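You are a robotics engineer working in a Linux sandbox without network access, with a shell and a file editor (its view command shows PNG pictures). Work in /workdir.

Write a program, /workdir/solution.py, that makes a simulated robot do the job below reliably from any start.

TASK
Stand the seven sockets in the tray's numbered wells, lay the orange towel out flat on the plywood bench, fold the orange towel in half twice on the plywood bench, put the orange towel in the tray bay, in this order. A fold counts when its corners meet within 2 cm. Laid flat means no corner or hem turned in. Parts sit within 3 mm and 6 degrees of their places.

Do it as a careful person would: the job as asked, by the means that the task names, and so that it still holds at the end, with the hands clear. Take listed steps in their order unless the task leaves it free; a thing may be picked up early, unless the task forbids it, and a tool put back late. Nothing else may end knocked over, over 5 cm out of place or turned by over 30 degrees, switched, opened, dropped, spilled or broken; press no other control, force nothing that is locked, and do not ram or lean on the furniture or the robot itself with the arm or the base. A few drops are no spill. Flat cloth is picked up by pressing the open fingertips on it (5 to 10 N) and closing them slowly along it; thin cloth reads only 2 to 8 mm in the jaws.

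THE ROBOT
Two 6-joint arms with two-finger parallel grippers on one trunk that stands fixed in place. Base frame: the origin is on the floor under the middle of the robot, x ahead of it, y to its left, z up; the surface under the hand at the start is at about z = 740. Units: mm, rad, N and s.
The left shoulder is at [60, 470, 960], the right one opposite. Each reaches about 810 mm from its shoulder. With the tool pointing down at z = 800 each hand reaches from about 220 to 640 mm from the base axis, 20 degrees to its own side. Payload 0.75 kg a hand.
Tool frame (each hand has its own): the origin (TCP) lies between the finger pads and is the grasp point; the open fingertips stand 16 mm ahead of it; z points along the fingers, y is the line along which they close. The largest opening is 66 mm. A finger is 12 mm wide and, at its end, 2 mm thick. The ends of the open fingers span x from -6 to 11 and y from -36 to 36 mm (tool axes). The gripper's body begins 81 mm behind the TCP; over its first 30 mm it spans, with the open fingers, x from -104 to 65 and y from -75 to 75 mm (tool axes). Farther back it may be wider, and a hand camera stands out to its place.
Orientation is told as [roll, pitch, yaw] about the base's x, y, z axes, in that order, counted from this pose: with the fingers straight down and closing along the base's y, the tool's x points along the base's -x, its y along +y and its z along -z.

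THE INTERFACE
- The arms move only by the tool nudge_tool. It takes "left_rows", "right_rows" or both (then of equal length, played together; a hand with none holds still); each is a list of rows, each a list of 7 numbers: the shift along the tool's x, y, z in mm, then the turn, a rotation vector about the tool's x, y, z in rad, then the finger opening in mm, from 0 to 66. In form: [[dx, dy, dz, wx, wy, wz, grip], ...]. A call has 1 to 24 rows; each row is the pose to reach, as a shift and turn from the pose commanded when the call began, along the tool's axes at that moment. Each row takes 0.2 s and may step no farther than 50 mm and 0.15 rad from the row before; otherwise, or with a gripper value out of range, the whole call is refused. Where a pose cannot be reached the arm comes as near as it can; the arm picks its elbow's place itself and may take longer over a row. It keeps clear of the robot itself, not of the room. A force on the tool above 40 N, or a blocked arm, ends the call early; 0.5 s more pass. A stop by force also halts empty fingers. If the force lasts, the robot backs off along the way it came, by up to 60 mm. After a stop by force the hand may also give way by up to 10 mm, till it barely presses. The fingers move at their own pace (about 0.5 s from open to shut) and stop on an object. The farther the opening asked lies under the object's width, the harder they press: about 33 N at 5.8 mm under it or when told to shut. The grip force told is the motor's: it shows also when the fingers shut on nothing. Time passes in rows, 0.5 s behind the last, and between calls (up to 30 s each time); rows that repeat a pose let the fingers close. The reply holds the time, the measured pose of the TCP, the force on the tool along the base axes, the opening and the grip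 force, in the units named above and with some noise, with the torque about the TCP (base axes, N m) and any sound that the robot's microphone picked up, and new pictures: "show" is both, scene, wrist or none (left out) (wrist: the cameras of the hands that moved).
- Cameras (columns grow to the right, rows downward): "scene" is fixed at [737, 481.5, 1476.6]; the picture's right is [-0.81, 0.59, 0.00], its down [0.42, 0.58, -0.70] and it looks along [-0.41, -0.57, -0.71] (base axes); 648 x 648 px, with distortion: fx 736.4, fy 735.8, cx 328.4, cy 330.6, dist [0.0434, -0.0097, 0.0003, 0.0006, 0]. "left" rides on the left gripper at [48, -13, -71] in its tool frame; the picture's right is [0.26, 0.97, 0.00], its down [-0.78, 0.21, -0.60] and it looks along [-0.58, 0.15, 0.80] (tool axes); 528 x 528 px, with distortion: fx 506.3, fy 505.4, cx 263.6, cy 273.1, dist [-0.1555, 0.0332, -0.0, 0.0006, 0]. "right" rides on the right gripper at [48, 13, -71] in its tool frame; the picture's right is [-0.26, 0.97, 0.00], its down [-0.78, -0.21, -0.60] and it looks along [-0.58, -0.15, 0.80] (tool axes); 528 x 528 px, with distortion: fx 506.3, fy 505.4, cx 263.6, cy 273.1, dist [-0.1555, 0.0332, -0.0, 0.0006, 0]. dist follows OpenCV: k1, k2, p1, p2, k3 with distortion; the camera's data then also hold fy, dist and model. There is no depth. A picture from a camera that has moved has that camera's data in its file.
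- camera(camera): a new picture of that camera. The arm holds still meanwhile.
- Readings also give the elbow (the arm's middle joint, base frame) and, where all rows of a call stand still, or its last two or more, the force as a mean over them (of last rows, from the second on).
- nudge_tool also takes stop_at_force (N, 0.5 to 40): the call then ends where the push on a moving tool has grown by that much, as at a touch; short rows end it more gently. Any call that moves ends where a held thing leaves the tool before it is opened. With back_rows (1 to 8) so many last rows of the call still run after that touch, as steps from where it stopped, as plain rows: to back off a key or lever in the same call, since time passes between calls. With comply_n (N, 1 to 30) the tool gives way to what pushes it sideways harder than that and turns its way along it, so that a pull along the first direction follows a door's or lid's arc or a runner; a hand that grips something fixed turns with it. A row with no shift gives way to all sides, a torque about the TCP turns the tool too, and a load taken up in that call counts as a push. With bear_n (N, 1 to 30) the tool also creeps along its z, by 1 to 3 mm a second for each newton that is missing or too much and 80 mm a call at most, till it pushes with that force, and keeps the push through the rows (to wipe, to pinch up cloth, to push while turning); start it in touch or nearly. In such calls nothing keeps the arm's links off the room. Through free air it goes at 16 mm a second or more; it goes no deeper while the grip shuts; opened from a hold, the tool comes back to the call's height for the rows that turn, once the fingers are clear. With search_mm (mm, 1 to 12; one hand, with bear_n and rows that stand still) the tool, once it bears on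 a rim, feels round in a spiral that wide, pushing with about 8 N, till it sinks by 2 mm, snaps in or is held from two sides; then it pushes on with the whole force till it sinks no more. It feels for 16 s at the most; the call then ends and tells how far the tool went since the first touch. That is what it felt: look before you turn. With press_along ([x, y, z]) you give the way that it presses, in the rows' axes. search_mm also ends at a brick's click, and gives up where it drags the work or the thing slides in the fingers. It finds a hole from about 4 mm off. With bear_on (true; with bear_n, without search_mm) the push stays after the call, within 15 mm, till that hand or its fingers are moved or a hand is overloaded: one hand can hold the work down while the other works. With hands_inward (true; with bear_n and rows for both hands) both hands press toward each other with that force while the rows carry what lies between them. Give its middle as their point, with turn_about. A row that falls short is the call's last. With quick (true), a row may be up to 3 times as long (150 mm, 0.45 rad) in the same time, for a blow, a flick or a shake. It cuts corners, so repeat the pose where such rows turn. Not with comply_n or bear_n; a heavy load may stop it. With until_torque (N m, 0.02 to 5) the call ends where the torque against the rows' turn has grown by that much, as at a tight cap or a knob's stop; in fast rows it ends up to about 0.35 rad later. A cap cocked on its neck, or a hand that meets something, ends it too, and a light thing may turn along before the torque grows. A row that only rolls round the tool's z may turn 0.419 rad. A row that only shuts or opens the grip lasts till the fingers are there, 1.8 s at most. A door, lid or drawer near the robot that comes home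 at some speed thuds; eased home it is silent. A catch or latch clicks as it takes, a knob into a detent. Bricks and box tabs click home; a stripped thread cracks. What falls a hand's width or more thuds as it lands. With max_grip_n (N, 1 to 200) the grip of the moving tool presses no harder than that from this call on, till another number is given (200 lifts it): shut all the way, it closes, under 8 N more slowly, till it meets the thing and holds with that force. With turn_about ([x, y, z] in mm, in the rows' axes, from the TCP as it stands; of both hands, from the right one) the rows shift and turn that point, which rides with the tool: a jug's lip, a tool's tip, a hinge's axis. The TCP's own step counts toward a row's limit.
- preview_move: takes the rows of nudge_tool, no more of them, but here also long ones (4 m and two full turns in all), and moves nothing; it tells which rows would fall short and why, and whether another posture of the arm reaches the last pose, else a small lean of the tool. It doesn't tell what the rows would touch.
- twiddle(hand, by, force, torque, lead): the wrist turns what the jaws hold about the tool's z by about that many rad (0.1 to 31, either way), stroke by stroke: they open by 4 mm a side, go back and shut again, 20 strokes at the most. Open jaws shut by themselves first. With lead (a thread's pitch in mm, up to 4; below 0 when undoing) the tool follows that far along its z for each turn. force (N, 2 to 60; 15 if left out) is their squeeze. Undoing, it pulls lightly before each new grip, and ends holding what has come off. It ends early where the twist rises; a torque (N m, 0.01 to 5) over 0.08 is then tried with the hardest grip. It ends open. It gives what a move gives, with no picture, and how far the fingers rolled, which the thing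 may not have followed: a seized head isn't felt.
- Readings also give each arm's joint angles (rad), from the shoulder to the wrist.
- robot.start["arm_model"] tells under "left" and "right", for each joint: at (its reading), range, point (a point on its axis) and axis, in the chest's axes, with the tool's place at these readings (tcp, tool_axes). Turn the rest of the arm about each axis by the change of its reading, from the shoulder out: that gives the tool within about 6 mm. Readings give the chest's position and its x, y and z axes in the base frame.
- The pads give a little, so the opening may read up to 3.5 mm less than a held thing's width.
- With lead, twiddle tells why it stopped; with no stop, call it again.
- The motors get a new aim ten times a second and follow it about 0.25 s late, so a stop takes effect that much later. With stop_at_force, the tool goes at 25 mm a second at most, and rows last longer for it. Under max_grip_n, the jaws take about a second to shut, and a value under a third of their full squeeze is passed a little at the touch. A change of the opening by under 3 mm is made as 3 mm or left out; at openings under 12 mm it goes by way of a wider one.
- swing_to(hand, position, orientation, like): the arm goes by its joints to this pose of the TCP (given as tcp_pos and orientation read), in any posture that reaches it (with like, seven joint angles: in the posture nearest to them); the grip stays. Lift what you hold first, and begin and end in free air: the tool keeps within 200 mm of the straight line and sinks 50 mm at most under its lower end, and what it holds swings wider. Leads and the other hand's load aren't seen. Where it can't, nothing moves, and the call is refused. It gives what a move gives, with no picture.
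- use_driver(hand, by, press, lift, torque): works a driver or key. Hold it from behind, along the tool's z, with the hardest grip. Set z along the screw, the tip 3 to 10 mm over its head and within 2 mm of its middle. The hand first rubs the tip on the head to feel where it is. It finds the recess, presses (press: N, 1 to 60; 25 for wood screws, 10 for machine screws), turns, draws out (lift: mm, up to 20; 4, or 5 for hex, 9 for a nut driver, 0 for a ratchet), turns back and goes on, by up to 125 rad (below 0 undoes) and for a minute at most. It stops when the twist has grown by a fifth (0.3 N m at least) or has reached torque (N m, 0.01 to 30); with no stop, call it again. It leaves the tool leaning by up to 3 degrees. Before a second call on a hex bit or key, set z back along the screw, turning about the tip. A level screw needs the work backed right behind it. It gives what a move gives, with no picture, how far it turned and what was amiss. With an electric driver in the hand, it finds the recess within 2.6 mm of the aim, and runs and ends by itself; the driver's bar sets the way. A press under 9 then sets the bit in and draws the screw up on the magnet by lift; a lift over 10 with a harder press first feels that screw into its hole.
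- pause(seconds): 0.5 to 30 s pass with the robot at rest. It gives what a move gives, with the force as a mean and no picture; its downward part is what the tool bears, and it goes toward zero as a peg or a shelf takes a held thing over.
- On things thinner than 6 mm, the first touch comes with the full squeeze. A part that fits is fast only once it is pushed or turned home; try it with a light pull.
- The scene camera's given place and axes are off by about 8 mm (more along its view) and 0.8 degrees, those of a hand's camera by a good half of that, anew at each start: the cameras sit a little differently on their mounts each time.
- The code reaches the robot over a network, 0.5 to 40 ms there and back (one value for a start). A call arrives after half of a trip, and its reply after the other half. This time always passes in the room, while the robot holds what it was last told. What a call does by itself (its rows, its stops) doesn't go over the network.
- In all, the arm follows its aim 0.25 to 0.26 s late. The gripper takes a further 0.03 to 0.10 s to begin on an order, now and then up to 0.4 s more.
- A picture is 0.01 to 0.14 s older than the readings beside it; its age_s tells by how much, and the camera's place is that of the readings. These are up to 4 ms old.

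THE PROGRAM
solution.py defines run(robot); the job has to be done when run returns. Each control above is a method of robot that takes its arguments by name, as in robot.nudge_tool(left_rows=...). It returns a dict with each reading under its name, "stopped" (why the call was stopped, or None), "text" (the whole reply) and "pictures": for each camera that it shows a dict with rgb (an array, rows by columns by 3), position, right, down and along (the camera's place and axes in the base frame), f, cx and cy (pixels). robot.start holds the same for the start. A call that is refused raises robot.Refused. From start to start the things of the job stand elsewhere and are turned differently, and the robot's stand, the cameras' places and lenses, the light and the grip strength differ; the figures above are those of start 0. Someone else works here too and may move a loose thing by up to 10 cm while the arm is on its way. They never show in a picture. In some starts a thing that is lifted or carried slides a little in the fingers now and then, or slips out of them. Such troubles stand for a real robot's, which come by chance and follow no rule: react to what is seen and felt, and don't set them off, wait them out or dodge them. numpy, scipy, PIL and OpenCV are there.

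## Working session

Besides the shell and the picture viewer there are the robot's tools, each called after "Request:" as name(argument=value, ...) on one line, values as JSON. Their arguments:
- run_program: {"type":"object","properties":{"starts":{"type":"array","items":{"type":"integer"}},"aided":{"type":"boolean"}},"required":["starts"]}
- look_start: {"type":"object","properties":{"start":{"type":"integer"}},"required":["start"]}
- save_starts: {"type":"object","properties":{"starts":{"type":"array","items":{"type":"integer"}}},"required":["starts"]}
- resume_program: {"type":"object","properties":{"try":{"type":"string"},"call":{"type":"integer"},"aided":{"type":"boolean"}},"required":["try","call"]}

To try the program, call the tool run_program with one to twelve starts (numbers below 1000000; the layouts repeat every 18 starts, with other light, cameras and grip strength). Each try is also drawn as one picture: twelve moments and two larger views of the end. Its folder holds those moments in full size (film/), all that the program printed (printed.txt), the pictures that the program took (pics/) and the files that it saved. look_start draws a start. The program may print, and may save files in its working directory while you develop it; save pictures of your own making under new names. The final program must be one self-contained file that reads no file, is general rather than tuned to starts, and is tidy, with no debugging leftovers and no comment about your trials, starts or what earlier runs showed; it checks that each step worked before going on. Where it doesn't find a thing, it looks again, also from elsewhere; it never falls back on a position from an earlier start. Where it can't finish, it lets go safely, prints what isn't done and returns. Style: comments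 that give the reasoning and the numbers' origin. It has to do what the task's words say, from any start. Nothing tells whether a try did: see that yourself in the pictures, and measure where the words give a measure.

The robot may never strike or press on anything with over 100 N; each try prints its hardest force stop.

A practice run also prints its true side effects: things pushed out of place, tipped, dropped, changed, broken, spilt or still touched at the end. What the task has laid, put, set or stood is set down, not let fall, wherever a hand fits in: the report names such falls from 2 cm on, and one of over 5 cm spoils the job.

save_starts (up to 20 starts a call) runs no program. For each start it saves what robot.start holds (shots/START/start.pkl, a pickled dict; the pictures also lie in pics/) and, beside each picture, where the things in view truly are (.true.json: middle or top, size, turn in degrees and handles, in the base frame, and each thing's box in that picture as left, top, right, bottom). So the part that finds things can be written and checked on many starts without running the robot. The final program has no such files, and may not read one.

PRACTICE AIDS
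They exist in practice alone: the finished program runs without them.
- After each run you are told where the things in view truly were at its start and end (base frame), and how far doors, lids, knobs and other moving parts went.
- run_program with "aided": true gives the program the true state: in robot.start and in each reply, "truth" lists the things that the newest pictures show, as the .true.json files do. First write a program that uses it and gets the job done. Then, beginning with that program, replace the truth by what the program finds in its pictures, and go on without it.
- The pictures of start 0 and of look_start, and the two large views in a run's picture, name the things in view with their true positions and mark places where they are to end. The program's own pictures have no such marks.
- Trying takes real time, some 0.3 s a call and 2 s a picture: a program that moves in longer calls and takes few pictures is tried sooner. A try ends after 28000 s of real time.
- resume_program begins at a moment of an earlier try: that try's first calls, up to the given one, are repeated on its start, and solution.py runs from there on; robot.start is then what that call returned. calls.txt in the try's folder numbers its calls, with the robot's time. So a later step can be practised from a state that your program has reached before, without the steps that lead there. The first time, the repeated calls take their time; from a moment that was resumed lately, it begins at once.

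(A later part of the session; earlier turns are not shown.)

```bash
cd /workdir; cat dev/harness.py dev/tw.py dev/t16.py dev/mk.sh dev/mock.py
```

```text
# ---- development only ----
import pickle, time, os, traceback, sys
np.set_printoptions(precision=1, suppress=True, linewidth=220)
LOG = open('log.txt', 'w'); PICS = []; DEV = {'calls': 0, 'tag': '', 'truth': {}, 't': 0, 'n': {}}
def dbg(*a):
    print(f"[{DEV['calls']} {DEV['t']:.0f}s]", *[f'{x:.2f}' if isinstance(x, float) else x for x in a], file=LOG, flush=True)
def dbg_move(hands, plans, reply, options):
    for arm in plans:
        p, R = arm.pose; g, G = arm.goal
        dbg('   mv', arm.name[0], 'tip', arm.tip, 'goal-p', g - p, 'rot', np.degrees(turn_vector(G @ R.T)), 'F', arm.force, 'gap', arm.gap,
            reply['stopped'] or '', [l for l in reply['text'].split('\n') if not l.startswith(('left_', 'right_', 'chest', 't:')) and 'joints allow' not in l] or '')
def dbg_img(name, img):
    DEV['k'] = DEV.get('k', 0) + 1
    cv2.imwrite(f"dbg_{DEV['calls']:03d}_{name}.jpg", img[..., ::-1] if img.ndim == 3 else img)
class Spy:
    def __init__(s, robot): s.r = robot; s.start = robot.start; s.Refused = robot.Refused; s.note(robot.start)
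    def note(s, res):
        DEV['t'] = res.get('t', DEV['t'])
        for t in res.get('truth', None) or []: DEV['truth'][t['name']] = t
    def __getattr__(s, name):
        def call(**kw):
            res = getattr(s.r, name)(**kw); DEV['calls'] += 1; s.note(res); return res
        return call
def spy_pictures():
    def wrap_(fn, kind):
        def inner(self, *a):
            v = fn(self, *a); DEV['tag'] = sys._getframe(1).f_code.co_name
            cam = a[0].name if a else 'scene'
            PICS.append(dict(call=DEV['calls'], cam=cam, tag=DEV['tag'], png=cv2.imencode('.png', v.rgb, [cv2.IMWRITE_PNG_COMPRESSION, 1])[1], pos=v.pos, axes=v.axes, focal=v.focal, centre=v.centre, dist=v.dist,
                             free=np.packbits(v.free), truth=dict(DEV['truth']), poses={m.name: (*m.pose, m.gap) for m in self.arms}, tray=self.tray and (*self.tray.pos[:2], self.tray.yaw)))
            return v
        return inner
    Hands.look = wrap_(Hands.look, 'hand'); Hands.look_scene = wrap_(Hands.look_scene, 'scene')
spy_pictures()
def freeze(o):
    if isinstance(o, (Arm, Tray)): return {'__cls__': type(o).__name__, **o.__dict__}
    return o
def thaw(o):
    if isinstance(o, dict) and '__cls__' in o:
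        x = object.__new__(globals()[o['__cls__']]); x.__dict__.update({k: v for k, v in o.items() if k != '__cls__'}); return x
    return o
def checkpoint(cell, name):
    st = {k: freeze(v) for k, v in cell.__dict__.items() if k not in ('robot', 'arms') and isinstance(freeze(v), (dict, tuple, list, set, float, int, np.ndarray, type(None))) and k not in ('loose',)}
    try: pickle.dump((DEV['calls'], st, DEV['truth']), open(f'ck_{name}.pkl', 'wb'))
    except Exception as e: dbg('checkpoint failed', e)
    dbg('CHECKPOINT', name, DEV['calls'])
def restore(robot, cls, base=None, call=0):
    import glob
    best, dist = None, 10
    for f in sorted(glob.glob('/workdir/runs/*/ck_*.pkl'), key=os.path.getmtime):
        n, st, tr = pickle.load(open(f, 'rb'))
        if 'left_tcp_pos' not in robot.start: continue
        d = max(np.abs(st[h]['read'][0] - robot.start[h + '_tcp_pos']).max() for h in ('left', 'right'))
        if d <= dist + 0.01: best, dist = (f, n, st, tr), d
    dbg('match', dist, robot.start.get('t'), robot.start.get('left_tcp_pos'), robot.start.get('right_tcp_pos'))
    if base: best = (base, call, *pickle.load(open(glob.glob(f'/workdir/runs/{base}*/ck_*.pkl')[0], 'rb'))[1:])
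    f, n, st, tr = best
    cell = object.__new__(cls); cell.__dict__.update({k: thaw(v) for k, v in st.items()}); cell.robot = robot; cell.arms = (cell.left, cell.right)
    if base:
        for arm in cell.arms: arm.note(robot.start); arm.command = arm.read; arm.grip = 0.0 if arm.gap < 20 else arm.gap
    cell.let_go_at = []
    DEV['calls'] = n; DEV['truth'] = {**tr, **DEV['truth']}; dbg('restored', f)
    return cell
def true_of(cell, name):
    t = DEV['truth'][name]; return t
def shift_of(cell): return at(cell.tray.pos - DEV['truth']['call-out tray']['centre'], 0)
WORDS = dict(zip(SIZES, 'eleven thirteen fifteen seventeen nineteen twenty-two twenty-four'.split()))
def run(robot):
    t0 = time.time()
    try: experiment(Spy(robot))
    except Exception: print(traceback.format_exc()[-1200:]); dbg(traceback.format_exc())
    finally:
        pickle.dump(PICS, open('views.pkl', 'wb')); dbg('real time', time.time() - t0)
def mine(cell, p):
    """truth frame -> my frame"""
    T = DEV['truth']['call-out tray']['centre']; return cell.tray.place(p[0] - T[0], p[1] - T[1], p[2] - BENCH)
def sock(size): return DEV['truth'][WORDS[size] + ' millimetre socket']
def towel(c):
    t = DEV['truth']['orange towel']; return np.array([mine(c, p) for p in t['own_corners']]), t
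def snap(c, note='', *arms):
    c.look_scene()
    for a in arms: c.look(a)
    P, t = towel(c); dbg('TOWEL', note, P.round().tolist(), 'open', t.get('lies_open'), 'top', t.get('top_z'), 'sides', np.linalg.norm(P - np.roll(P, -1, 0), axis=1), [a.gap for a in c.arms]); return P
def over(c, arm, target, h=420):
    pose = c.overhead(arm, target, h)
    if pose: c.travel(arm, pose, grip=OPEN); return c.look(arm)
def yaw_of(arm): return lean_and_yaw(arm.goal[1])[1]
SCANS = []
def dbg_snap(c, note):
    if DEV['truth']: snap(c, note)
def dbg_scan(c, grid, mask, shape):
    P = None
    if 'orange towel' in DEV['truth']:
        P, t = towel(c); dbg('SCAN area', round(shape.area / LONG / SHORT, 3), 'open', t.get('lies_open'), 'top', t.get('top_z'), P.round().tolist(), np.linalg.norm(P - np.roll(P, -1, 0), axis=1))
    else: dbg('SCAN area', round(shape.area / LONG / SHORT, 3))
    for tip in shape.tips()[:6]:
        d = np.linalg.norm((P - tip.point)[:, :2], axis=1) if P is not None else np.zeros(1)
        dbg('      tip', tip.point[:2], float(tip.score), np.array(tip.features) * [57.3, 1, 1, 1], f'c{d.argmin()} {d.min():.0f}')
    SCANS.append(dict(call=DEV['calls'], low=grid.low, mask=np.packbits(mask), shape=mask.shape, truth=P)); pickle.dump(SCANS, open('scans.pkl', 'wb'))
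def spots(c, P): q = c.tray.local(P); return np.c_[q[:, 0] + 250, -TRAY_HALF[1] - q[:, 1], q[:, 2]].round().astype(int).tolist()
def tell(c, note):
    c.look_scene(); P, t = towel(c); dbg('TOWEL', note, spots(c, P), 'open', t.get('lies_open'), 'top', t.get('top_z'), 'tips', spots(c, np.array([a.tip for a in c.arms])), [a.gap for a in c.arms]); return P
def pull(c, arm, point, inward, target, inset=INSET, lift=18, look=False):
    hold = at(point, BENCH) + inset * inward; pose = c.pinch_pose(arm, hold, inward)[1]
    if pose is None: dbg('no pose'); return
    ok = c.pinch(arm, pose); y = yaw_of(arm)
    if look: c.look(arm)
    goal = at(target, BENCH) + inset * inward
    s = c.sweep({arm: [(hold + lift * UP, y), (goal + lift * UP, y), (goal + 6 * UP, y)]}, speed=100)
    if look: c.look(arm)
    c.release(arm); dbg('pulled', ok, s)
class Job(SocketWork, TowelWork): pass
def report_sockets(c):
    c.look_scene()
    T = DEV['truth']['call-out tray']; tr = Tray(*T['centre'][:2], np.radians(T['yaw'] + 90))
    out = []
    for z in SIZES:
        t = sock(z); e = np.array(t['centre']) - (tr.well(z) + (HEIGHT[z] / 2 - WELL_DEPTH) * UP)
        out.append(f"{z}:{norm(e):.1f}/{t.get('tilt')}")
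    dbg('SOCKETS', ' '.join(out), T['centre'], T['yaw'])
def next_params():
    import json
    q = json.load(open('/workdir/dev/queue.json')); P = q.pop(0) if len(q) > 1 else q[0]
    try: json.dump(q, open('/workdir/dev/queue.json', 'w'))
    except Exception as e: dbg('queue not writable', e)
    dbg('PARAMS', P); return P
def true_corners(c):
    P, _ = towel(c); m = P.mean(0)
    P = P[np.argsort([(bearing(p - m) - np.pi / 2) % (2 * np.pi) for p in P])]
    return [Tip(at(p, BENCH), unit(at(unit(P[k - 1] - p) + unit(P[(k + 1) % 4] - p), 0)), 1.0) for k, p in enumerate(P)]
CAP = 1450; REC = []; P = {}
def fspots(c, Q): q = c.tray.local(np.array(Q)); return np.c_[q[:, 0] + 250, -TRAY_HALF[1] - q[:, 1], q[:, 2]]
def rec(c, note, **kw):
    T = tell(c, note)
    REC.append(dict(note=note, call=DEV['calls'], T=fspots(c, T), tips=fspots(c, [a.tip for a in c.arms]), axes=[a.pose[1] for a in c.arms], gaps=[a.gap for a in c.arms], P=dict(P), **kw))
    pickle.dump(REC, open('rec.pkl', 'wb')); return T
def closeups(c, shape, before, stage): pass
class X(Job):
    def axes_for(self, arm, point, way):
        rolls = np.arange(-0.35, 0.2, 0.05) if P['rel'] == 'slide' else np.r_[P.get('roll', 0.06), np.arange(0, -0.4, -0.06)]
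        poses = (self.rolled_pose(arm, point, way, roll, 8.0, yaw=lean_and_yaw(arm.goal[1])[1]) for roll in rolls)
        return next((pose[1] for pose in poses if pose), arm.goal[1])
    def open_up(self, arms, way, wide):
        paths, grips = {}, {}
        for arm in arms:
            pos, axes = arm.goal; along = axes[:, 1] * np.sign(axes[:, 1] @ way)
            if P['rel'] == 'slide':
                g = [arm.gap + 14] * 10; paths[arm] = [(pos, axes)] * 4 + [(pos + k * (42 * way + 24 * UP), axes) for k in np.arange(1, 7) / 6]
            else:
                g = list(np.linspace(arm.gap + 8, wide, 6)); along = along if along[2] > 0 else at(along, 0)
                paths[arm] = [(pos + (k - arm.gap) / 2 * along, axes) for k in g]
                end = paths[arm][-1][0]
                paths[arm] += [(end + k * (26 if P['rel'] == 'wipe' else 0) * way, axes) for k in np.arange(1, 5) / 4]; g += [wide] * 4
            grips[arm] = g
        self.play(paths, grips); self.lift_off(*arms)
    def fold_across(self, shape):
        global HEM_INSET
        END_PINCH[1] = (3.9 / P['open'], float(P['open'])); HEM_INSET = float(P['inset'])
        try: return self.fold1(shape)
        finally: END_PINCH[1] = (0.1, 42.0); HEM_INSET = 25.0
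    def fold1(self, shape):
        ahead, leftward = heading(self.tray.yaw), heading(self.tray.yaw + np.pi / 2); side = 30 + P['inset'] - 3
        if not self.hem_poses(shape): return None
        rec(self, 'f1 start')
        for arm in self.arms: self.set_grip(arm, arm.grip, max_grip_n=P['grip'])
        hold = self.hang_over_edge(shape, side); e = 10 + 0.6 * (42 - P['open'])
        rec(self, 'f1 hung', ok=hold is not None)
        for stages in (((65, 200), (176 + e, 178)), ((175 + P['short'] / 2, 135), (115 + P['short'], 105))):
            if hold is None or self.abreast(hold[0], *[(x, z, hold[1]) for x, z in stages], side=side):
                return self.give_up_hold()
            self.wait(0.5)
        rec(self, 'f1 drawn')
        lanes = {arm: self.measure(arm.tip)[1] for arm in self.arms}
        corners = {arm: self.spot(45, lanes[arm] - (P['inset'] - 7) * arm.side, THICK) for arm in self.arms}
        dx = P['open'] - 4 + P['short']
        axes = {arm: self.axes_for(arm, self.spot(45 + dx, lanes[arm], 12), -ahead) for arm in self.arms}
        for short, height in ((dx + 20, 75), (dx + 6, 50), (dx, 32), (dx, P['z'])):
            if self.steer({arm: self.spot(self.measure(corners[arm])[0] + short, lanes[arm], height) for arm in self.arms}, axes):
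                return self.give_up_hold()
            if height > 40:
                corners = {arm: self.corner_in(self.look(arm), corners[arm], ahead - arm.side * leftward) for arm in self.arms}
                dbg('corners', spots(self, np.array(list(corners.values()))))
        rec(self, 'f1 over', corners=fspots(self, list(corners.values())))
        self.open_up(self.arms, -ahead, P['open'] + 4)
        rec(self, 'f1 laid'); return True
    def carry_end(self, pose, way, fall, goal_of, z, name):
        arm = self.right
        if pose is None: dbg('no pose'); return None
        ok = self.pinch_end(arm, pose, way, 2); rec(self, name + ' pinched', ok=ok)
        if not ok: return self.give_up_hold()
        hold, yaw = at(arm.tip, BENCH), lean_and_yaw(pose[1])[1]; goal = goal_of(hold)
        route = [(hold + 25 * way + 55 * UP, yaw), (hold + 55 * way + 70 * UP, yaw), (goal - 30 * way + 70 * UP, yaw)]
        axes = {arm: self.axes_for(arm, goal + 22 * UP, way)}
        if self.sweep({arm: route}) or any(self.steer({arm: goal - k * way + h * UP}, axes) for k, h in ((8, 55), (0, 40), (0, z))):
            return self.give_up_hold()
        rec(self, name + ' over', goal=fspots(self, [goal])); self.look(arm)
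        self.open_up([arm], way, P['open'] + 6)
        rec(self, name + ' laid'); return True
    def fold_along(self, shape):
        END_PINCH[2] = (8.0 / P['open'], float(P['open']))
        a, b, c, d = (tip.point for tip in shape.corners()); way = unit(a - b); across = np.cross(way, UP)
        rec(self, 'f2 start', outline=fspots(self, [a, b, c, d])); self.set_grip(self.right, self.right.grip, max_grip_n=P['grip'])
        return self.carry_end(self.end_pose(self.right, b + P['hold'] * unit(c - b), way, 2), way, way,
                              lambda hold: a + ((hold - b) @ across - 5) * across - (P['open'] - 6 + P['short']) * way, P['z'], 'f2')
    def unfold(self, pair):
        END_PINCH[2] = (0.19, 42.0); P.update(open=42, rel='free')
        T, _ = towel(self); ahead, left = heading(self.tray.yaw), heading(self.tray.yaw + np.pi / 2)
        rest = T[[k for k in range(4) if k not in pair]]; lead = max(T[pair], key=lambda p: p @ left)
        end = at(lead + (rest.mean(0) - lead) @ ahead * ahead + 62 * ahead, BENCH + 10)
        return self.carry_end(self.end_pose(self.right, end, -left, 2), -left, -left, lambda hold: hold + ((rest.mean(0) - hold) @ left - 392) * left, 16, 'un')
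    def stow(self, shape, mock=False):
        END_PINCH[4] = (15.5 / P['open'], float(P['open']))
        a, b, c, d = (tip.point for tip in shape.corners()); way = unit(b + c - a - d)
        goals = {arm: self.tray.place(BAY_X, 68 * arm.side, TRAY_FLOOR) for arm in self.arms}
        plans = ((arm, part, self.end_pose(arm, a + part * (d - a), way, 4)) for part in (P['part'], 0.3) for arm in self.arms
                 if arm.holding_pose(goals[arm], 0, arm.outward(goals[arm]), most=0.5))
        arm, part, pose = next((plan for plan in plans if plan[2]), (None,) * 3)
        if pose is None: dbg('no stow pose'); return None
        rec(self, 'st start', outline=fspots(self, [a, b, c, d]), part=part, mock=mock); self.set_grip(arm, arm.grip, max_grip_n=200)
        ok = self.pinch_end(arm, pose, way, 4); rec(self, 'st pinched', ok=ok)
        if not ok: return self.give_up_hold()
        goal = goals[arm] + arm.side * (part - 0.5) * (SHORT / 2) * heading(self.tray.yaw)
        hold, yaw, trailing = at(arm.tip, BENCH), lean_and_yaw(pose[1])[1], heading(self.tray.yaw - arm.side * np.pi / 2)
        if mock: goal, trailing = self.spot(40 + part * 145, 72), heading(self.tray.yaw - np.pi / 2)
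        route = [(hold + 30 * way + 90 * UP, yaw), (hold + 60 * way + 265 * UP, yaw)]
        yaw += bearing(trailing) - bearing(way); m = 0.55 if mock else 1
        route += [(goal + m * 160 * trailing + 255 * UP, yaw)]
        arc = [(goal + m * k * trailing + z * UP, yaw) for k, z in ((160, 193), (135, 168), (80, 150), (33, 108), (8, 55))]
        if self.sweep({arm: route}) or self.sweep({arm: arc}, 100): return self.give_up_hold()
        self.steer({arm: goal + P['z'] * UP}, {arm: self.axes_for(arm, goal + 22 * UP, -trailing)})
        rec(self, 'st over'); self.open_up([arm], -trailing, 50); rec(self, 'st laid'); return True
def experiment(robot):
    c = X(robot); c.calibrate(); rng = np.random.default_rng(int(abs(robot.start['left_tcp_pos'][0]) * 10 + abs(robot.start['right_tcp_pos'][1]) * 1000))
    pick = lambda *o: o[rng.integers(len(o))]
    try: c.stand_sockets()
    except Stuck as e: dbg('STUCK', e)
    c.park(*c.arms); checkpoint(c, 'sockets'); c.look_scene(); report_sockets(c)
    combos = [(o, r) for o in (26, 33, 42) for r in ('free', 'wipe', 'slide')]; rng.shuffle(combos); n1 = n2 = n3 = 0; state = 'heap'; shape = None
    combos2 = [(o, r) for o in (35, 42) for r in ('free', 'wipe', 'slide')]; rng.shuffle(combos2)
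    try:
        while DEV['t'] < CAP:
            shape = c.scan(c.spot(150, 235) if state != 'packet' else c.spot(120, 140)); T, t = towel(c)
            a, b = (tip.point for tip in shape.corners()[:2]); f = shape.area / LONG / SHORT
            near = all(min(norm((p - q)[:2]) for q in T) < 15 for p in (a, b)) and norm(a - b) > 395
            dbg('STATE', state, f, near, n1, n2, n3)
            if state in ('heap', 'short') and near and c.hem_poses(shape) and (f > 0.9 or state == 'short'):
                c.steps, c.let_go_at = [], []; P.clear()
                real = n1 >= 9 or DEV['t'] > CAP - 480; o, r = (33, 'free') if real else combos[n1]
                P.update(open=int(o), rel=str(r), inset=pick(25, 36), grip=pick(200, 14), z=pick(15, 21), short=0 if real else 50)
                if real: P.update(inset=30, grip=200, z=17)
                dbg('PARAMS', P); ok = c.fold_across(shape); n1 += 1
                for arm in c.arms: c.set_grip(arm, arm.grip, max_grip_n=200)
                state = ('strip' if real else 'short') if ok else 'short'
            elif state == 'strip' and shape.fits(LONG, SHORT / 2, 40, 40, 40):
                pair = list(np.argsort(fspots(c, T)[:, 1])[2:]); real = n2 >= 5 or DEV['t'] > CAP - 170; o, r = combos2[n2 % 6]; P.clear()
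                P.update(open=int(o), rel=str(r), hold=pick(42, 58), grip=200, z=pick(22, 30), short=0 if real else 70)
                if real: P.update(open=42, rel='wipe', z=26)
                dbg('PARAMS', P); ok = c.fold_along(shape); n2 += 1
                if ok and real: state = 'packet'
                elif ok: c.scan(c.spot(120, 140)); c.unfold(pair)
            elif state == 'packet' and shape.fits(LONG / 2, SHORT / 2, 40, 50, 45):
                P.clear(); P.update(open=pick(42, 48), rel=pick('free', 'wipe'), part=pick(0.3, 0.45), z=pick(20, 28)); dbg('PARAMS', P)
                mock = n3 < 2 and DEV['t'] < CAP - 60; n3 += 1
                if not c.stow(shape, mock): state = 'lost'
                elif not mock: c.scan(c.tray.pos); break
            elif state != 'heap' and f < 0.66: state = 'heap'; c.upset(shape)
            else: state = 'heap'; c.spread(shape)
    except Stuck as e: dbg('STUCK', e)
    c.give_up_hold(); c.park(*c.arms); tell(c, 'END'); report_sockets(c)
#!/bin/bash
cd /workdir; cat src/[a-y]_*.py dev/harness.py dev/tw.py dev/$1.py > solution.py; python3 dev/names.py solution.py; date
# dry run of solution.py with a perfect robot and synthetic towel outlines
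import sys, os, pickle, numpy as np
os.makedirs('/tmp/mock', exist_ok=True); os.chdir('/tmp/mock'); sys.path.insert(0, '/workdir')
import solution as S
from solution import *
def make(cls, ck='043_start67'):
    n, st, tr = pickle.load(open(f'/workdir/runs/{ck}/ck_sockets.pkl', 'rb'))
    c = object.__new__(cls); c.__dict__.update({k: thaw(v) for k, v in st.items()}); c.arms = (c.left, c.right); DEV['truth'] = tr
    c.steps = []; c.let_go_at = []; c.random = np.random.default_rng(0); c.loose = []; c.mirages = []
    g = Grid(c.spot(-90, 700), c.spot(560, -330), 1.0); c.shirt = (g, np.zeros(g.shape, bool)); c.g = g
    d = pickle.load(open(f'/workdir/runs/{ck}/views.pkl', 'rb'))[-3]
    v = object.__new__(View); v.__dict__.update(d); v.rgb = cv2.imdecode(d['png'], 1); n = v.rgb.shape[0]; v.edge_maps = {}; v.free = np.ones((n, n), bool)
    def play(paths, grips=None, **o):
        for arm, path in paths.items():
            for p in path:
                if not arm.reaches(*p, slack=0): print('   unreachable', arm.name, c.measure(p[0]).round(), sys._getframe(1).f_code.co_name); break
            g = np.broadcast_to((grips or {}).get(arm, arm.grip), len(path))[-1]
            arm.command = arm.read = arm.read_pose(*path[-1]); arm.grip = float(g); arm.gap = max(float(g), 9.0)
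        DEV['t'] += 0.2 * max(len(p) for p in paths.values()) + 0.5; DEV['calls'] += 1
    c.play = play; c.look = lambda arm: v; c.look_scene = lambda: v; c.wait = lambda s: None; c.v = v
    return c
def rect(c, x0, y0, w, l, corners=None):
    q = c.tray.local(c.g.points(BENCH)); x, y = q[..., 0] + 250, -TRAY_HALF[1] - q[..., 1]
    T = DEV['truth']['call-out tray']['centre']
    DEV['truth']['orange towel']['own_corners'] = [[T[0] - 250 + a, T[1] - 145 - b, 745] for a, b in corners or ((x0, y0), (x0, y0 + l), (x0 + w, y0 + l), (x0 + w, y0))]
    return Shape(c.g, (x > x0) & (x < x0 + w) & (y > y0) & (y < y0 + l), [c.v])
```

```bash
cd /workdir/runs/045_start75; awk -F'[][ ]' '$2>=196 && $2<=232' log.txt | cut -c1-230 | head -90
```

```text
[196 260s]    mv l tip [405.9 179.4 774.4] goal-p [-0.4  0.7 -3.8] rot [0.3 0.1 0.3] F [-0.9  2.2  3.7] gap 20.80  
[196 260s]    sink 1 [ 0.9 -1.1  1.1]
[197 260s]    mv l tip [405.6 179.6 769.9] goal-p [ 0.5 -0.2 -1.7] rot [ 0.2 -0.1  0.3] F [-0.1  0.   1.2] gap 20.80  
[197 260s]    sink 2 [ 1.2 -1.2  5.6]
[198 261s]    mv l tip [405.7 179.3 765.1] goal-p [ 0.8 -0.3 -1.9] rot [ 0.2 -0.1  0.4] F [-0.4  1.7  0.6] gap 20.80  
[198 261s]    sink 3 [ 1.1 -0.9 10.4]
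[199 262s]    mv l tip [405.8 179.2 764.8] goal-p [ 0.7 -0.2 -1.6] rot [ 0.2 -0.1  0.4] F [-1.7  1.4  1.3] gap 31.80  
[200 264s]    mv l tip [399.2 183.9 822.3] goal-p [ 3.9 -0.8 10.8] rot [-0.5 -1.1  0.4] F [ 0.2  0.3 -2.4] gap 31.80  
[201 264s]    mv l tip [399.5 183.9 823.3] goal-p [ 3.6 -0.7  9.8] rot [-0.6 -1.2  0.2] F [-0.3 -0.3 -2.1] gap 65.80  
[202 264s] check 15 0.72 [ 0.1  0.6 -0.9] 2.19
[203 267s]    mv l tip [217.   85.5 876.7] goal-p [-0.7 -2.1 -2.3] rot [ 0.3 -0.   0.3] F [-1.8  3.8 -0.5] gap 65.80  
[204 267s] mouth 11 [0.47, 0.5] -0.60
[205 272s]    mv l tip [428.1 131.6 862.3] goal-p [-0.1  0.2 -0.2] rot [-0.1  0.1 -0.1] F [-5.   4.4 -0.7] gap 65.80  
[206 272s] mouth 11 [0.64, 0.49] 0.71
[206 272s] TRANSFER 11 [296.4 103.2 747.7] [1.  0.1 0. ] to [302.7  13.2 748.1] [ 0.7 -0.7  0. ] left
[207 278s]    mv l tip [327.8 107.5 835.2] goal-p [-0.4  0.2  6.2] rot [-0.5 -0.7  0.3] F [ 2.1 -2.6 -0.4] gap 65.80  
[208 280s]    mv l tip [316.6 103.6 815.2] goal-p [-1.5  0.8 -6.5] rot [0.5 0.1 0.1] F [-0.5 -0.5  1. ] gap 65.80  
[209 280s] close None
[210 282s]    mv l tip [403.6  73.9 983.2] goal-p [ 0.4 -1.2 -1. ] rot [-0.1 -0.   0. ] F [-5.2  3.3 -1. ] gap 65.80  
[211 282s] review 44 [ -0.3 -98.2   0. ]
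[211 282s] check 11 0.00 [0. 0. 0.] 0.02
[211 282s] check 13 0.00 [0. 0. 0.] 0.02
[211 282s] check 15 0.12 [ 2.3 -2.7 -1.4] 5.05
[211 282s] check 17 0.80 [-0.7 -0.8  0.4] 1.60
[211 282s] check 19 0.80 [-0.9  0.1  1.9] 0.49
[211 282s] check 22 0.81 [-0.3 -0.2  1.1] 1.86
[211 282s] check 24 0.78 [0.  0.2 0.1] 2.52
[212 284s]    mv l tip [418.3 169.8 971.9] goal-p [-2.6  2.  10.2] rot [-0.1 -1.2 -0.3] F [ 1.1  0.5 -1. ] gap 65.80  
[213 284s] review 74 [-0.6 -1.6  0. ]
[213 284s] check 11 0.55 [ 0.5 -3.6 -3.3] 5.18
[213 284s] check 13 0.80 [-1.6 -0.4  0.3] 0.67
[213 284s] check 15 0.83 [-0.4 -0.3  1.1] 1.21
[214 286s]    mv l tip [315.6 112.5 995.9] goal-p [-1.4  1.6  6.3] rot [-0.6 -0.7  0.5] F [ 3.5 -2.7  0.7] gap 65.80  
[215 286s]    patch [314. 105.] [36. 10.] [(11, 0.5), (11, 0.5)]
[215 286s] survey [316.4 102.3 770. ] []
[216 288s]    mv l tip [351.6 239.  998.2] goal-p [-5.   1.7  3.8] rot [ 0.5 -0.6 -0.3] F [ 3.8 -2.6  0.3] gap 65.80  
[217 288s]    patch [314. 105.] [36. 10.] [(11, 0.5), (11, 0.5)]
[217 288s]    patch [314. 106.] [36. 11.] [(11, 0.49), (11, 0.54)]
[217 288s] survey [335.9 253.3 770. ] []
[218 290s]    mv l tip [ 334.1  108.  1001. ] goal-p [-0.6 -3.2  1.2] rot [-0.1 -0.3  0.3] F [-2.9  3.  -0.1] gap 65.80  
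[219 290s]    patch [314. 105.] [36. 10.] [(11, 0.5), (11, 0.5)]
[219 290s]    patch [314. 106.] [36. 11.] [(11, 0.49), (11, 0.54)]
[219 290s]    patch [314. 104.] [37. 11.] [(11, 0.43), (11, 0.48)]
[219 290s] survey [335.8  93.3 770. ] []
[220 293s]    mv l tip [ 335.4  396.9 1011.9] goal-p [-1.7  1.7  2.6] rot [ 0.9 -0.8 -0.1] F [ 1.4 -1.2  1.1] gap 65.80  
[221 296s]    mv r tip [ 326.1  -83.5 1001.6] goal-p [2.1 1.1 1.1] rot [ 0.2  0.1 -0.2] F [-2.9 -2.8 -1.4] gap 66.00  
[222 296s]    patch [314. 105.] [36. 10.] [(11, 0.5), (11, 0.5)]
[222 296s]    patch [314. 106.] [36. 11.] [(11, 0.49), (11, 0.54)]
[222 296s]    patch [314. 104.] [37. 11.] [(11, 0.43), (11, 0.48)]
[222 296s]    patch [314. 104.] [35. 10.] [(11, 0.55), (11, 0.56)]
[222 296s] survey [335.7 -66.7 770. ] []
[223 298s]    mv r tip [ 342.4 -215.3  997.8] goal-p [-1.9 -2.6  5.4] rot [-0.2 -0.5  0.2] F [ 3.7  2.6 -0.3] gap 66.00  
[224 298s]    patch [314. 105.] [36. 10.] [(11, 0.5), (11, 0.5)]
[224 298s]    patch [314. 106.] [36. 11.] [(11, 0.49), (11, 0.54)]
[224 298s]    patch [314. 104.] [37. 11.] [(11, 0.43), (11, 0.48)]
[224 298s]    patch [314. 104.] [35. 10.] [(11, 0.55), (11, 0.56)]
[224 298s] survey [ 335.7 -226.7  770. ] []
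[225 301s]    mv r tip [ 333.  -395.9 1013.3] goal-p [ 0.8 -2.9  1.2] rot [-0.4 -0.3  0.3] F [1.9 0.3 1.4] gap 66.00  
[226 303s]    mv l tip [ 319.9  387.1 1001.5] goal-p [2.2 0.7 0.9] rot [0.9 0.1 0.6] F [-3.2  0.7  0.3] gap 65.80  
[227 303s]    patch [314. 105.] [36. 10.] [(11, 0.5), (11, 0.5)]
[227 303s]    patch [314. 106.] [36. 11.] [(11, 0.49), (11, 0.54)]
[227 303s]    patch [314. 104.] [37. 11.] [(11, 0.43), (11, 0.48)]
[227 303s]    patch [314. 104.] [35. 10.] [(11, 0.55), (11, 0.56)]
[227 303s] survey [315.9 393.3 770. ] []
[228 306s]    mv l tip [ 314.2  156.7 1000.2] goal-p [-0.4  2.1  1.7] rot [ 0.3 -0.1  0.3] F [-3.3  1.7 -1.2] gap 65.80  
[229 306s]    patch [314. 105.] [36. 10.] [(11, 0.5), (11, 0.5)]
[229 306s]    patch [314. 106.] [36. 11.] [(11, 0.49), (11, 0.54)]
[229 306s]    patch [314. 104.] [37. 11.] [(11, 0.43), (11, 0.48)]
[229 306s]    patch [314. 104.] [35. 10.] [(11, 0.55), (11, 0.56)]
[229 306s]    patch [314. 104.] [36. 11.] [(11, 0.48), (11, 0.46)]
[229 306s] survey [305.8 173.3 770. ] []
[230 308s]    mv l tip [ 304.9   26.3 1002.3] goal-p [ 0.3 -1.2 -0.1] rot [-0.1 -0.1  0.4] F [-2.1  3.  -0.5] gap 65.80  
[231 308s]    patch [314. 105.] [36. 10.] [(11, 0.5), (11, 0.5)]
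[231 308s]    patch [314. 106.] [36. 11.] [(11, 0.49), (11, 0.54)]
[231 308s]    patch [314. 104.] [37. 11.] [(11, 0.43), (11, 0.48)]
[231 308s]    patch [314. 104.] [35. 10.] [(11, 0.55), (11, 0.56)]
[231 308s]    patch [314. 104.] [36. 11.] [(11, 0.48), (11, 0.46)]
[231 308s] survey [305.8  13.3 770. ] []
[232 311s]    mv l tip [ 479.8  204.5 1001.2] goal-p [-0.2 -1.3  1. ] rot [ 0.1 -0.4  0. ] F [-4.9  1.4 -1.4] gap 65.80  
```

```bash
cd /workdir/runs/045_start80; awk -F'[][ ]' '$2>=815 && $2<=856' log.txt | grep -v "   tip " | cut -c1-210 | head -70
```

```text
[815 1333s] TOWEL un pinched [[35, 95, 12], [52, 114, 30], [63, 35, 3], [59, 38, 8]] open 0.29 top 790.00 tips [[87, -419, 269], [105, 115, 7]] [65.9, 7.4]
[816 1336s]    mv r tip [ 354.9 -421.9  805.1] goal-p [4.  4.5 4.9] rot [ 0.8 -1.4  0.6] F [ 1.3  1.3 -1.9] gap 2.90  ['stops so far: 1, the hardest at 40 N']
[817 1337s]    mv r tip [ 361.6 -440.1  799.3] goal-p [2.2 5.5 0.6] rot [ 0.6 -0.8  0.4] F [0.4 0.5 1.7] gap 2.90  ['stops so far: 1, the hardest at 40 N']
[818 1338s]    mv r tip [ 360.9 -448.2  781. ] goal-p [ 1.1  6.6 -0.5] rot [ 0.3 -0.2  0.7] F [-0.4  0.9  3.2] gap 2.90  ['stops so far: 1, the hardest at 40 N']
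[819 1340s]    mv r tip [ 360.1 -449.3  760. ] goal-p [ 0.7  8.6 -4.5] rot [ 0.5 -0.2  0.8] F [-4.  -1.3 19.6] gap 2.70  ['stops so far: 1, the hardest at 40 N']
[820 1340s] TOWEL un over [[26, 411, 17], [47, 372, 28], [15, 325, 3], [70, 357, 42]] open 0.17 top 805.00 tips [[87, -419, 269], [105, 430, 20]] [65.9, 2.7]
[822 1342s]    mv r tip [ 361.7 -468.3  759.5] goal-p [-0.4  5.1 -2.7] rot [ 0.3 -0.1  0.2] F [-1.   1.6 12.3] gap 47.90  ['stops so far: 1, the hardest at 40 N']
[823 1344s]    mv r tip [ 353.7 -470.9  816.5] goal-p [ 7.   7.7 10.3] rot [ 0.6 -2.   0.9] F [-0.2 -0.9 -1. ] gap 47.70  ['stops so far: 1, the hardest at 40 N']
[824 1344s] TOWEL un laid [[27, 413, 13], [44, 367, 26], [15, 327, 3], [69, 344, 41]] open 0.17 top 819.00 tips [[87, -419, 269], [99, 451, 76]] [65.9, 47.7]
[825 1346s]    mv r tip [ 395.  -283.9 1083.7] goal-p [-3.3  4.4  7.3] rot [ 1.  -0.9  1. ] F [-2.1 -0.9 -1.6] gap 65.70  ['stops so far: 1, the hardest at 40 N']
[827 1348s]    mv r tip [ 358.4 -414.2 1088.4] goal-p [-5.7  0.2  7.1] rot [ 0.6 -1.5  0.8] F [ 2.9 -0.1  0.9] gap 65.70  ['stops so far: 1, the hardest at 40 N']
[828 1348s] SCAN area 0.17 open 0.17 top 819.00 [[282.0, -434.0, 753.0], [298.0, -387.0, 766.0], [269.0, -348.0, 743.0], [323.0, -364.0, 781.0]] [50.7 54.5 68.2 85.5]
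[828 1348s] STATE strip 0.17 False 7 1 0
[829 1352s]    mv r tip [ 320.3 -419.4  819.9] goal-p [ 0.3  8.8 -0.9] rot [ 0.6 -0.3  1. ] F [ 0.2 -0.1  1.7] gap 43.70  ['stops so far: 1, the hardest at 40 N']
[830 1353s]    mv r tip [ 319.6 -410.4  797. ] goal-p [ 1.2  8.7 -0.9] rot [ 0.8 -0.9  0.9] F [0.6 0.1 0.4] gap 43.70  ['stops so far: 1, the hardest at 40 N']
[831 1354s]    mv r tip [ 320.9 -408.6  784. ] goal-p [1.  6.8 0.1] rot [ 0.8 -0.5  0.7] F [ 1.1 -0.2  3. ] gap 43.50  ['stops so far: 1, the hardest at 40 N']
[832 1355s]    mv r tip [ 321.4 -409.7  776.8] goal-p [0.4 6.  0.3] rot [ 0.7 -0.1  0.5] F [0.6 0.6 3.7] gap 43.50  ['stops so far: 1, the hardest at 40 N']
[832 1355s] touch miss [ 0.6  0.8 -0.2]
[833 1357s]    mv r tip [ 321.2 -409.5  772.4] goal-p [0.6 5.8 4.7] rot [ 0.7 -0.   0.5] F [0.3 0.3 5.5] gap 43.50  ['stops so far: 1, the hardest at 40 N']
[833 1357s] pressed [ 321.2 -409.5  772.4] outer z 32.26 [0.3 0.3 5.5]
[834 1360s]    mv r tip [ 321.1 -410.5  768.2] goal-p [0.1 0.9 4.2] rot [ 0.1 -0.2  0.2] F [-0.4  0.4  5.3] gap 23.80 stopped in row 10 (right hand): the held thing left the tool; the commanded pose is now the 
[835 1362s]    mv r tip [ 321.6 -410.3  768.2] goal-p [-0.5 -0.2  0. ] rot [ 0.1  0.1 -0.1] F [-0.3 -0.2  5.4] gap 19.60 stopped in row 6 (right hand): the held thing left the tool; the commanded pose is now th
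[836 1366s]    mv r tip [ 323.6 -410.1  767.4] goal-p [-1.8 -0.2  0.7] rot [-0.   0.6 -0.2] F [-0.1  0.1  6. ] gap 5.30 stopped in row 13 (right hand): the held thing left the tool; the commanded pose is now th
[836 1366s] pinch right tip [ 323.6 -410.1  767.4] lean 0.00 force [-0.1  0.1  6. ] GAP 5.30
[837 1370s]    mv r tip [ 206.9 -435.9 1187.6] goal-p [-218.8  -50.5   21.5] rot [-3.6 13.7  0.1] F [2.3 0.7 1. ] gap 4.20  ['right hand out of reach, approached as far as the arm can: row 17 (row 17: joint 5 a
[838 1372s]    mv r tip [ 202.6 -436.9 1186.3] goal-p [255.5 231.4 -53.1] rot [  6.1 -14.   -0.2] F [2.7 0.4 0.7] gap 4.20  ['right hand out of reach, approached as far as the arm can: row 1 (row 1: joint 5 at 
[839 1373s]    mv r tip [ 201.3 -436.8 1185.9] goal-p [ 1.2 -0.1  0.4] rot [-0.1 -0.1  0. ] F [1.1 0.  1.2] gap 29.80  ['stops so far: 1, the hardest at 40 N']
[840 1374s]    mv r tip [ 201.3 -436.6 1185.9] goal-p [ 1.2 -0.3 70.4] rot [-0.1 -0.1  0. ] F [ 0.9 -0.3 -0.3] gap 29.80  ['right hand out of reach, approached as far as the arm can: row 1 (row 1: joint 5 at it
[841 1378s]    mv r tip [ 394.3 -245.3 1089.3] goal-p [-0.8  2.1  2.6] rot [ 0.4 -0.4  0.5] F [-2.2 -3.  -1.5] gap 65.90  ['stops so far: 1, the hardest at 40 N']
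[843 1380s]    mv r tip [ 413.  -239.7 1089.1] goal-p [0.6 2.  2.8] rot [ 0.2 -0.3 -0.1] F [-2.1 -3.5 -1.9] gap 65.90  ['stops so far: 1, the hardest at 40 N']
[845 1382s]    mv r tip [ 499.4 -143.7 1077.7] goal-p [1.1 3.6 5.1] rot [ 0.7 -0.6  0.3] F [-3.1 -4.7 -2.6] gap 65.90  ['stops so far: 1, the hardest at 40 N']
[847 1384s]    mv r tip [ 587.9 -400.  1088.5] goal-p [-2.6  1.5  3.1] rot [ 0.1 -0.3  0.1] F [-3.6 -1.3 -1.9] gap 65.90  ['stops so far: 1, the hardest at 40 N']
[849 1386s]    mv r tip [ 361.4 -481.3 1089.5] goal-p [-1.5 -0.4  2.1] rot [-0.2 -0.4 -0.2] F [1.9 1.2 1.1] gap 65.90  ['stops so far: 1, the hardest at 40 N']
[851 1391s]    mv r tip [ 335.2 -400.3 1012.7] goal-p [-1.3  1.5  1.7] rot [ 0.3 -0.3 -0.5] F [2.4 1.3 0.5] gap 65.90  ['stops so far: 1, the hardest at 40 N']
[852 1395s]    mv l tip [ 444.7  138.2 1071.7] goal-p [-2.7 -1.5  9.9] rot [-1.2 -0.8 -0.6] F [-4.1  2.3 -2.6] gap 65.90  ['stops so far: 1, the hardest at 40 N']
[853 1395s] STUCK the towel is not to be seen
[854 1398s]    mv l tip [ 333.1  396.2 1010.2] goal-p [0.2 2.7 4.2] rot [-0.1 -1.4 -0.6] F [ 2.5 -0.4  1.2] gap 65.90  ['stops so far: 1, the hardest at 40 N']
[855 1398s] TOWEL END [[-15, 266, -737], [114, 441, -737], [-190, 368, -735], [-200, 513, -736]] open 0.36 top 49.00 tips [[88, -416, 270], [80, 381, 272]] [65.9, 65.9]
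[856 1398s] SOCKETS 11:71.5/0 13:1.1/0 15:1.2/0 17:1.1/0 19:1.1/0 22:1.2/0 24:2.5/0 [502.0, 123.0, 760.0] -90.00
[856 1398s] real time 2868.47
```

```bash
cd /workdir/runs/045_start85; awk -F'[][ ]' '$2>=786 && $2<=830' log.txt | grep -v "^\[[0-9 s]*\]       tip " | sed "s/\['stops so far.*//" | cut -c1-330 | head -60
```

```text
[786 1204s]    mv r tip [ 335.3 -249.3  750. ] goal-p [-0.6 -9.8 -0.4] rot [-0.9  1.  -0.4] F [ 1.8  5.6 11.5] gap 4.50  
[786 1204s] pinch right tip [ 335.3 -249.3  750. ] lean 0.19 force [ 1.8  5.6 11.5] GAP 4.50
[787 1204s] TOWEL un pinched [[15, 156, 18], [2, 166, 7], [26, 69, 13], [10, 83, 3]] open 0.30 top 778.00 tips [[78, -470, 269], [79, 181, 10]] [66.0, 4.5]
[788 1207s]    mv r tip [ 330.7 -498.   805.3] goal-p [5.  5.7 4.7] rot [ 0.5 -1.7  0.9] F [ 1.9  0.2 -0.6] gap 4.40  
[789 1208s]    mv r tip [ 338.7 -514.   800.1] goal-p [ 2.8  5.7 -0.4] rot [ 0.2 -0.8  0.6] F [0.4 0.1 0.2] gap 4.40  
[790 1209s]    mv r tip [ 335.4 -522.9  779.4] goal-p [3.6 6.4 0.1] rot [ 0.3 -1.   0.2] F [0.7 0.7 1.7] gap 4.40  
[791 1210s]    mv r tip [ 336.9 -523.6  756.7] goal-p [ 3.   7.9 -0.6] rot [ 0.4 -0.8  0.4] F [0.4 0.8 3. ] gap 4.40  
[792 1210s] TOWEL un over [[12, 469, 16], [-17, 307, -16], [17, 85, 13], [1, 101, 3]] open 0.45 top 774.00 tips [[78, -470, 269], [80, 455, 17]] [66.0, 4.4]
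[794 1213s]    mv r tip [ 332.6 -544.1  755.8] goal-p [7.3 6.5 1.5] rot [ 0.5 -1.2  0.6] F [-1.5  0.1  0.6] gap 47.80  
[795 1214s]    mv r tip [ 331.1 -543.7  819.2] goal-p [8.6 6.2 8.1] rot [ 0.3 -2.1  0.5] F [ 0.2  0.  -2.9] gap 47.80  
[796 1214s] TOWEL un laid [[21, 504, 16], [-17, 306, -17], [17, 85, 13], [1, 101, 3]] open 0.46 top 775.00 tips [[78, -470, 269], [74, 475, 79]] [66.0, 47.8]
[797 1217s]    mv r tip [ 389.2 -328.9 1080.7] goal-p [-1.9  7.8  7.2] rot [ 1.  -1.4  0.6] F [-2.8 -0.1 -1.4] gap 65.90  
[799 1219s]    mv r tip [ 330.1 -463.3 1086.5] goal-p [-5.5  5.6  6. ] rot [ 0.2 -1.4  1.2] F [ 2.5 -0.1  0.3] gap 65.90  
[801 1222s]    mv r tip [ 295.6 -186.8 1083.4] goal-p [-4.3  7.1  9.1] rot [ 1.4 -1.8  0.7] F [-1.6 -1.5 -0.4] gap 65.90  
[802 1222s] SCAN area 0.44 open 0.46 top 775.00 [[278.0, -573.0, 756.0], [239.0, -375.0, 723.0], [272.0, -154.0, 753.0], [257.0, -170.0, 743.0]] [204.3 225.6  24.7 403.7]
[802 1222s] STATE strip 0.44 True 10 2 0
[802 1222s] fits 434.00 145.00 [-26.5 -60.8 -30.    1.3] 53.68 0.88
[803 1225s]    mv r tip [ 330.6 -515.   819.8] goal-p [ 2.6  6.7 -0.8] rot [ 0.2 -0.7  0.5] F [-1.7  0.   0.9] gap 43.90  
[804 1226s]    mv r tip [ 332.9 -509.8  796.9] goal-p [ 3.1  8.2 -0.6] rot [ 0.5 -1.   0.9] F [ 1.5 -0.2  0.7] gap 43.90  
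[805 1227s]    mv r tip [ 333.6 -509.2  785. ] goal-p [ 2.9  9.1 -0.7] rot [ 0.6 -1.2  1. ] F [ 1.  -0.7  1.1] gap 43.90  
[806 1228s]    mv r tip [ 333.5 -507.9  777. ] goal-p [ 3.   8.7 -0.6] rot [ 0.8 -0.9  0.9] F [0.2 0.2 1.2] gap 43.90  
[806 1228s] touch miss [-0.   0.4 -0. ]
[807 1229s]    mv r tip [ 333.2 -507.5  763.9] goal-p [ 3.2  8.4 12.4] rot [ 0.7 -0.9  0.9] F [ 0.8 -0.9  2. ] gap 43.80  
[807 1229s] pressed [ 333.2 -507.5  763.9] outer z 23.79 [ 0.8 -0.9  2. ]
[808 1234s]    mv r tip [ 335.3 -507.8  747.4] goal-p [-1.9  0.3 16.5] rot [-0.1  0.7  0. ] F [1.5 0.  7.5] gap 2.70  
[808 1234s] pinch right tip [ 335.3 -507.8  747.4] lean 0.00 force [1.5 0.  7.5] GAP 2.70
[809 1239s]    mv r tip [ 236.8 -493.7 1185.5] goal-p [-251.1   34.    23.5] rot [ 1.8 14.4 -0. ] F [ 2.3 -0.4  0.6] gap 2.30  ['right hand out of reach, approached as far as the arm can: row 18 (row 18: joint 5 at its end (1 is at the shoulder); short by 29.0 mm and 0.035 rad)', 'stops so far: 1, the hardest at 40 N']
[810 1240s]    mv r tip [ 230.6 -492.3 1184.3] goal-p [233.  238.8 -52.8] rot [-0.  -8.  -0.2] F [ 0.7 -0.4  0.9] gap 2.30  ['right hand out of reach, approached as far as the arm can: row 1 (row 1: joint 5 at its end (1 is at the shoulder); short by 42.0 mm and 0.035 rad)', 'stops so far: 1, the hardest at 40 N']
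[811 1242s]    mv r tip [ 229.3 -492.3 1184.2] goal-p [1.3 0.  0.1] rot [-0.1 -0.2  0.1] F [1.3 0.7 0.8] gap 29.60  
[812 1243s]    mv r tip [ 229.3 -492.3 1184.2] goal-p [ 1.3  0.  70.1] rot [-0.1 -0.2  0.1] F [ 0.6 -0.3 -0.4] gap 29.60  ['right hand out of reach, approached as far as the arm can: row 1 (row 1: joint 5 at its end (1 is at the shoulder); short by 17.0 mm and 0.0 rad)', 'stops so far: 1, the hardest at 40 N']
[813 1245s]    mv r tip [ 394.2 -312.3 1090.1] goal-p [ 0.7  3.  -1.6] rot [0.7 0.2 0.2] F [ 1.6 -0.5  0.5] gap 65.70  
[815 1246s]    mv r tip [ 411.4 -307.6 1086.7] goal-p [3.4 3.4 1.8] rot [ 0.7 -0.3  0.1] F [-3.  -1.3 -0.7] gap 65.70  
[817 1249s]    mv r tip [ 557.4 -160.7 1081.7] goal-p [2.4 0.4 4.9] rot [ 0.7 -0.6 -0.2] F [-3.  -1.6 -1.3] gap 65.70  
[819 1252s]    mv r tip [ 580.3 -474.2 1084.2] goal-p [2.1 0.8 4.4] rot [ 0.3 -0.5  0. ] F [-3.   0.7 -1.5] gap 65.70  
[821 1254s]    mv r tip [ 351.8 -554.4 1088.8] goal-p [-0.2  1.5 -0.1] rot [-0.  -0.  -0.1] F [ 2.2 -1.4  0.2] gap 65.70  
[823 1259s]    mv r tip [ 336.4 -426.1 1029.8] goal-p [ 0.6  0.6 -2.6] rot [-0.2  0.4  0.3] F [0.5 0.2 0.7] gap 65.70  
[824 1261s]    mv r tip [ 333.4 -400.  1016.5] goal-p [ 0.5  1.  -1.9] rot [0.  0.4 0.5] F [-0.1 -0.1  0.2] gap 65.70  
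[825 1265s]    mv l tip [ 454.3  100.3 1076.3] goal-p [-5.6 -3.3 12. ] rot [-1.4 -1.  -0.8] F [-4.6  3.3 -2.8] gap 66.00  
[826 1265s] STUCK the towel is not to be seen
[827 1268s]    mv l tip [ 334.   398.4 1008.8] goal-p [-0.6  0.5  5.6] rot [-0.7 -1.5 -0.4] F [3.2 0.  1.2] gap 66.00  
[828 1268s] TOWEL END [[-222, 377, -712], [-45, 563, -735], [-94, 371, -737], [132, 543, -715]] open 0.37 top 49.00 tips [[81, -467, 269], [77, 331, 275]] [66.0, 65.7]
[829 1268s] SOCKETS 11:0.6/0 13:0.4/0 15:0.7/0 17:1.1/0 19:1.1/0 22:0.6/0 24:1.7/0 [502.0, 74.0, 760.0] -90.00
[829 1268s] real time 2618.66
```

```bash
cd /workdir/runs/045_start80; awk -F'[][ ]' '$2>=837 && $2<=838' log.txt | cut -c1-900; awk -F'[][ ]' '$2>=180 && $2<=245' log.txt | grep -v "  mv " | cut -c1-200 | head -80
```

```text
[837 1370s]    mv r tip [ 206.9 -435.9 1187.6] goal-p [-218.8  -50.5   21.5] rot [-3.6 13.7  0.1] F [2.3 0.7 1. ] gap 4.20  ['right hand out of reach, approached as far as the arm can: row 17 (row 17: joint 5 at its end (1 is at the shoulder); short by 30.0 mm and 0.035 rad)', 'stops so far: 1, the hardest at 40 N']
[838 1372s]    mv r tip [ 202.6 -436.9 1186.3] goal-p [255.5 231.4 -53.1] rot [  6.1 -14.   -0.2] F [2.7 0.4 0.7] gap 4.20  ['right hand out of reach, approached as far as the arm can: row 1 (row 1: joint 5 at its end (1 is at the shoulder); short by 42.0 mm and 0.035 rad)', 'stops so far: 1, the hardest at 40 N']
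[181 230s] check 19 0.66 [-0.8  0.8 -0. ] 1.71
[181 230s] TRANSFER 11 [ 269.6 -185.4  739.9] [0. 0. 1.] to [396.3 246.1 748. ] [0. 0. 1.] left
[183 234s] close (11, array([-1.5,  1.8, -0.1]), np.float64(0.6743596517248762))
[187 238s] pick miss [ 0.9  0.6 -0.2]
[190 244s] in hand 0.60 foot [ 7.7  3.2 23.2] change [-2.3  3.5 10.8] 19.94
[190 244s] tray 27
[195 250s]    sink 0 [-0.5  1.2 -3.6]
[196 250s]    sink 1 [-0.7  1.2 -3.4]
[197 251s]    sink 2 [-0.8  1.2 -3.3]
[198 252s]    sink 3 [-0.9  1.2 -3.3]
[199 252s]    sink 4 [-0.9  1.2 -3.2]
[200 253s]    sink 5 [-0.8  1.1 -3.2]
[201 254s]    sink 6 [-0.6  1.  -3.2]
[202 255s]    sink 7 [-0.6  0.9 -3.2]
[203 255s]    sink 8 [ 0.   0.6 -3.2]
[204 256s]    sink 9 [ 0.1  0.5 -3.2]
[205 257s]    sink 10 [ 0.2  0.5 -3.2]
[206 257s]    sink 11 [ 0.2  0.4 -3.3]
[207 258s]    sink 12 [ 0.3  0.4 -3.3]
[208 259s]    sink 13 [ 0.3  0.5 -3.3]
[209 260s]    sink 14 [ 0.4  0.4 -3.3]
[210 260s]    sink 15 [ 1.   0.1 -3.4]
[211 261s]    sink 16 [ 1.1 -0.  -3.4]
[212 262s]    sink 17 [ 1.5 -0.8 -3.4]
[215 264s] in hand 0.65 foot [ 7.3  3.2 24.5] change [-0.5  0.   1.3] 0.65
[215 264s] tray 22
[220 269s]    sink 0 [-0.1  0.6 -4.9]
[221 270s]    sink 1 [-1.4  0.8 -4.6]
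[222 271s]    sink 2 [-1.6  0.8 -4.6]
[223 271s]    sink 3 [-1.7  0.8 -4.5]
[224 272s]    sink 4 [-1.9  0.8 -4.3]
[225 273s]    sink 5 [-1.1  0.5 -4.4]
[226 274s]    sink 6 [-0.7  0.4 -4.4]
[227 274s]    sink 7 [-0.8  0.4 -4.4]
[228 275s]    sink 8 [-0.7  0.2 -4.6]
[229 276s]    sink 9 [-0.6  0.2 -4.6]
[230 276s]    sink 10 [-0.5  0.2 -4.6]
[231 277s]    sink 11 [-0.5  0.  -4.5]
[232 278s]    sink 12 [-0.5  0.1 -4.5]
[233 278s]    sink 13 [-0.4  0.1 -4.5]
[234 279s]    sink 14 [-0.4  0.2 -4.3]
[235 280s]    sink 15 [ 0.   0.  -4.3]
[236 281s]    sink 16 [ 0.5 -0.  -4.3]
[237 281s]    sink 17 [ 0.4 -0.1 -4.3]
[240 284s] in hand 0.51 foot [10.2  2.9 21.7] change [ 2.9 -0.3 -2.8] 0.84
[240 284s] STUCK there is no room to put a socket down
[241 289s] CHECKPOINT sockets 241
[243 289s] SOCKETS 11:71.5/0 13:1.1/0 15:1.2/0 17:1.1/0 19:0.5/0 22:1.2/0 24:1.7/0 [502.0, 123.0, 760.0] -90.00
```

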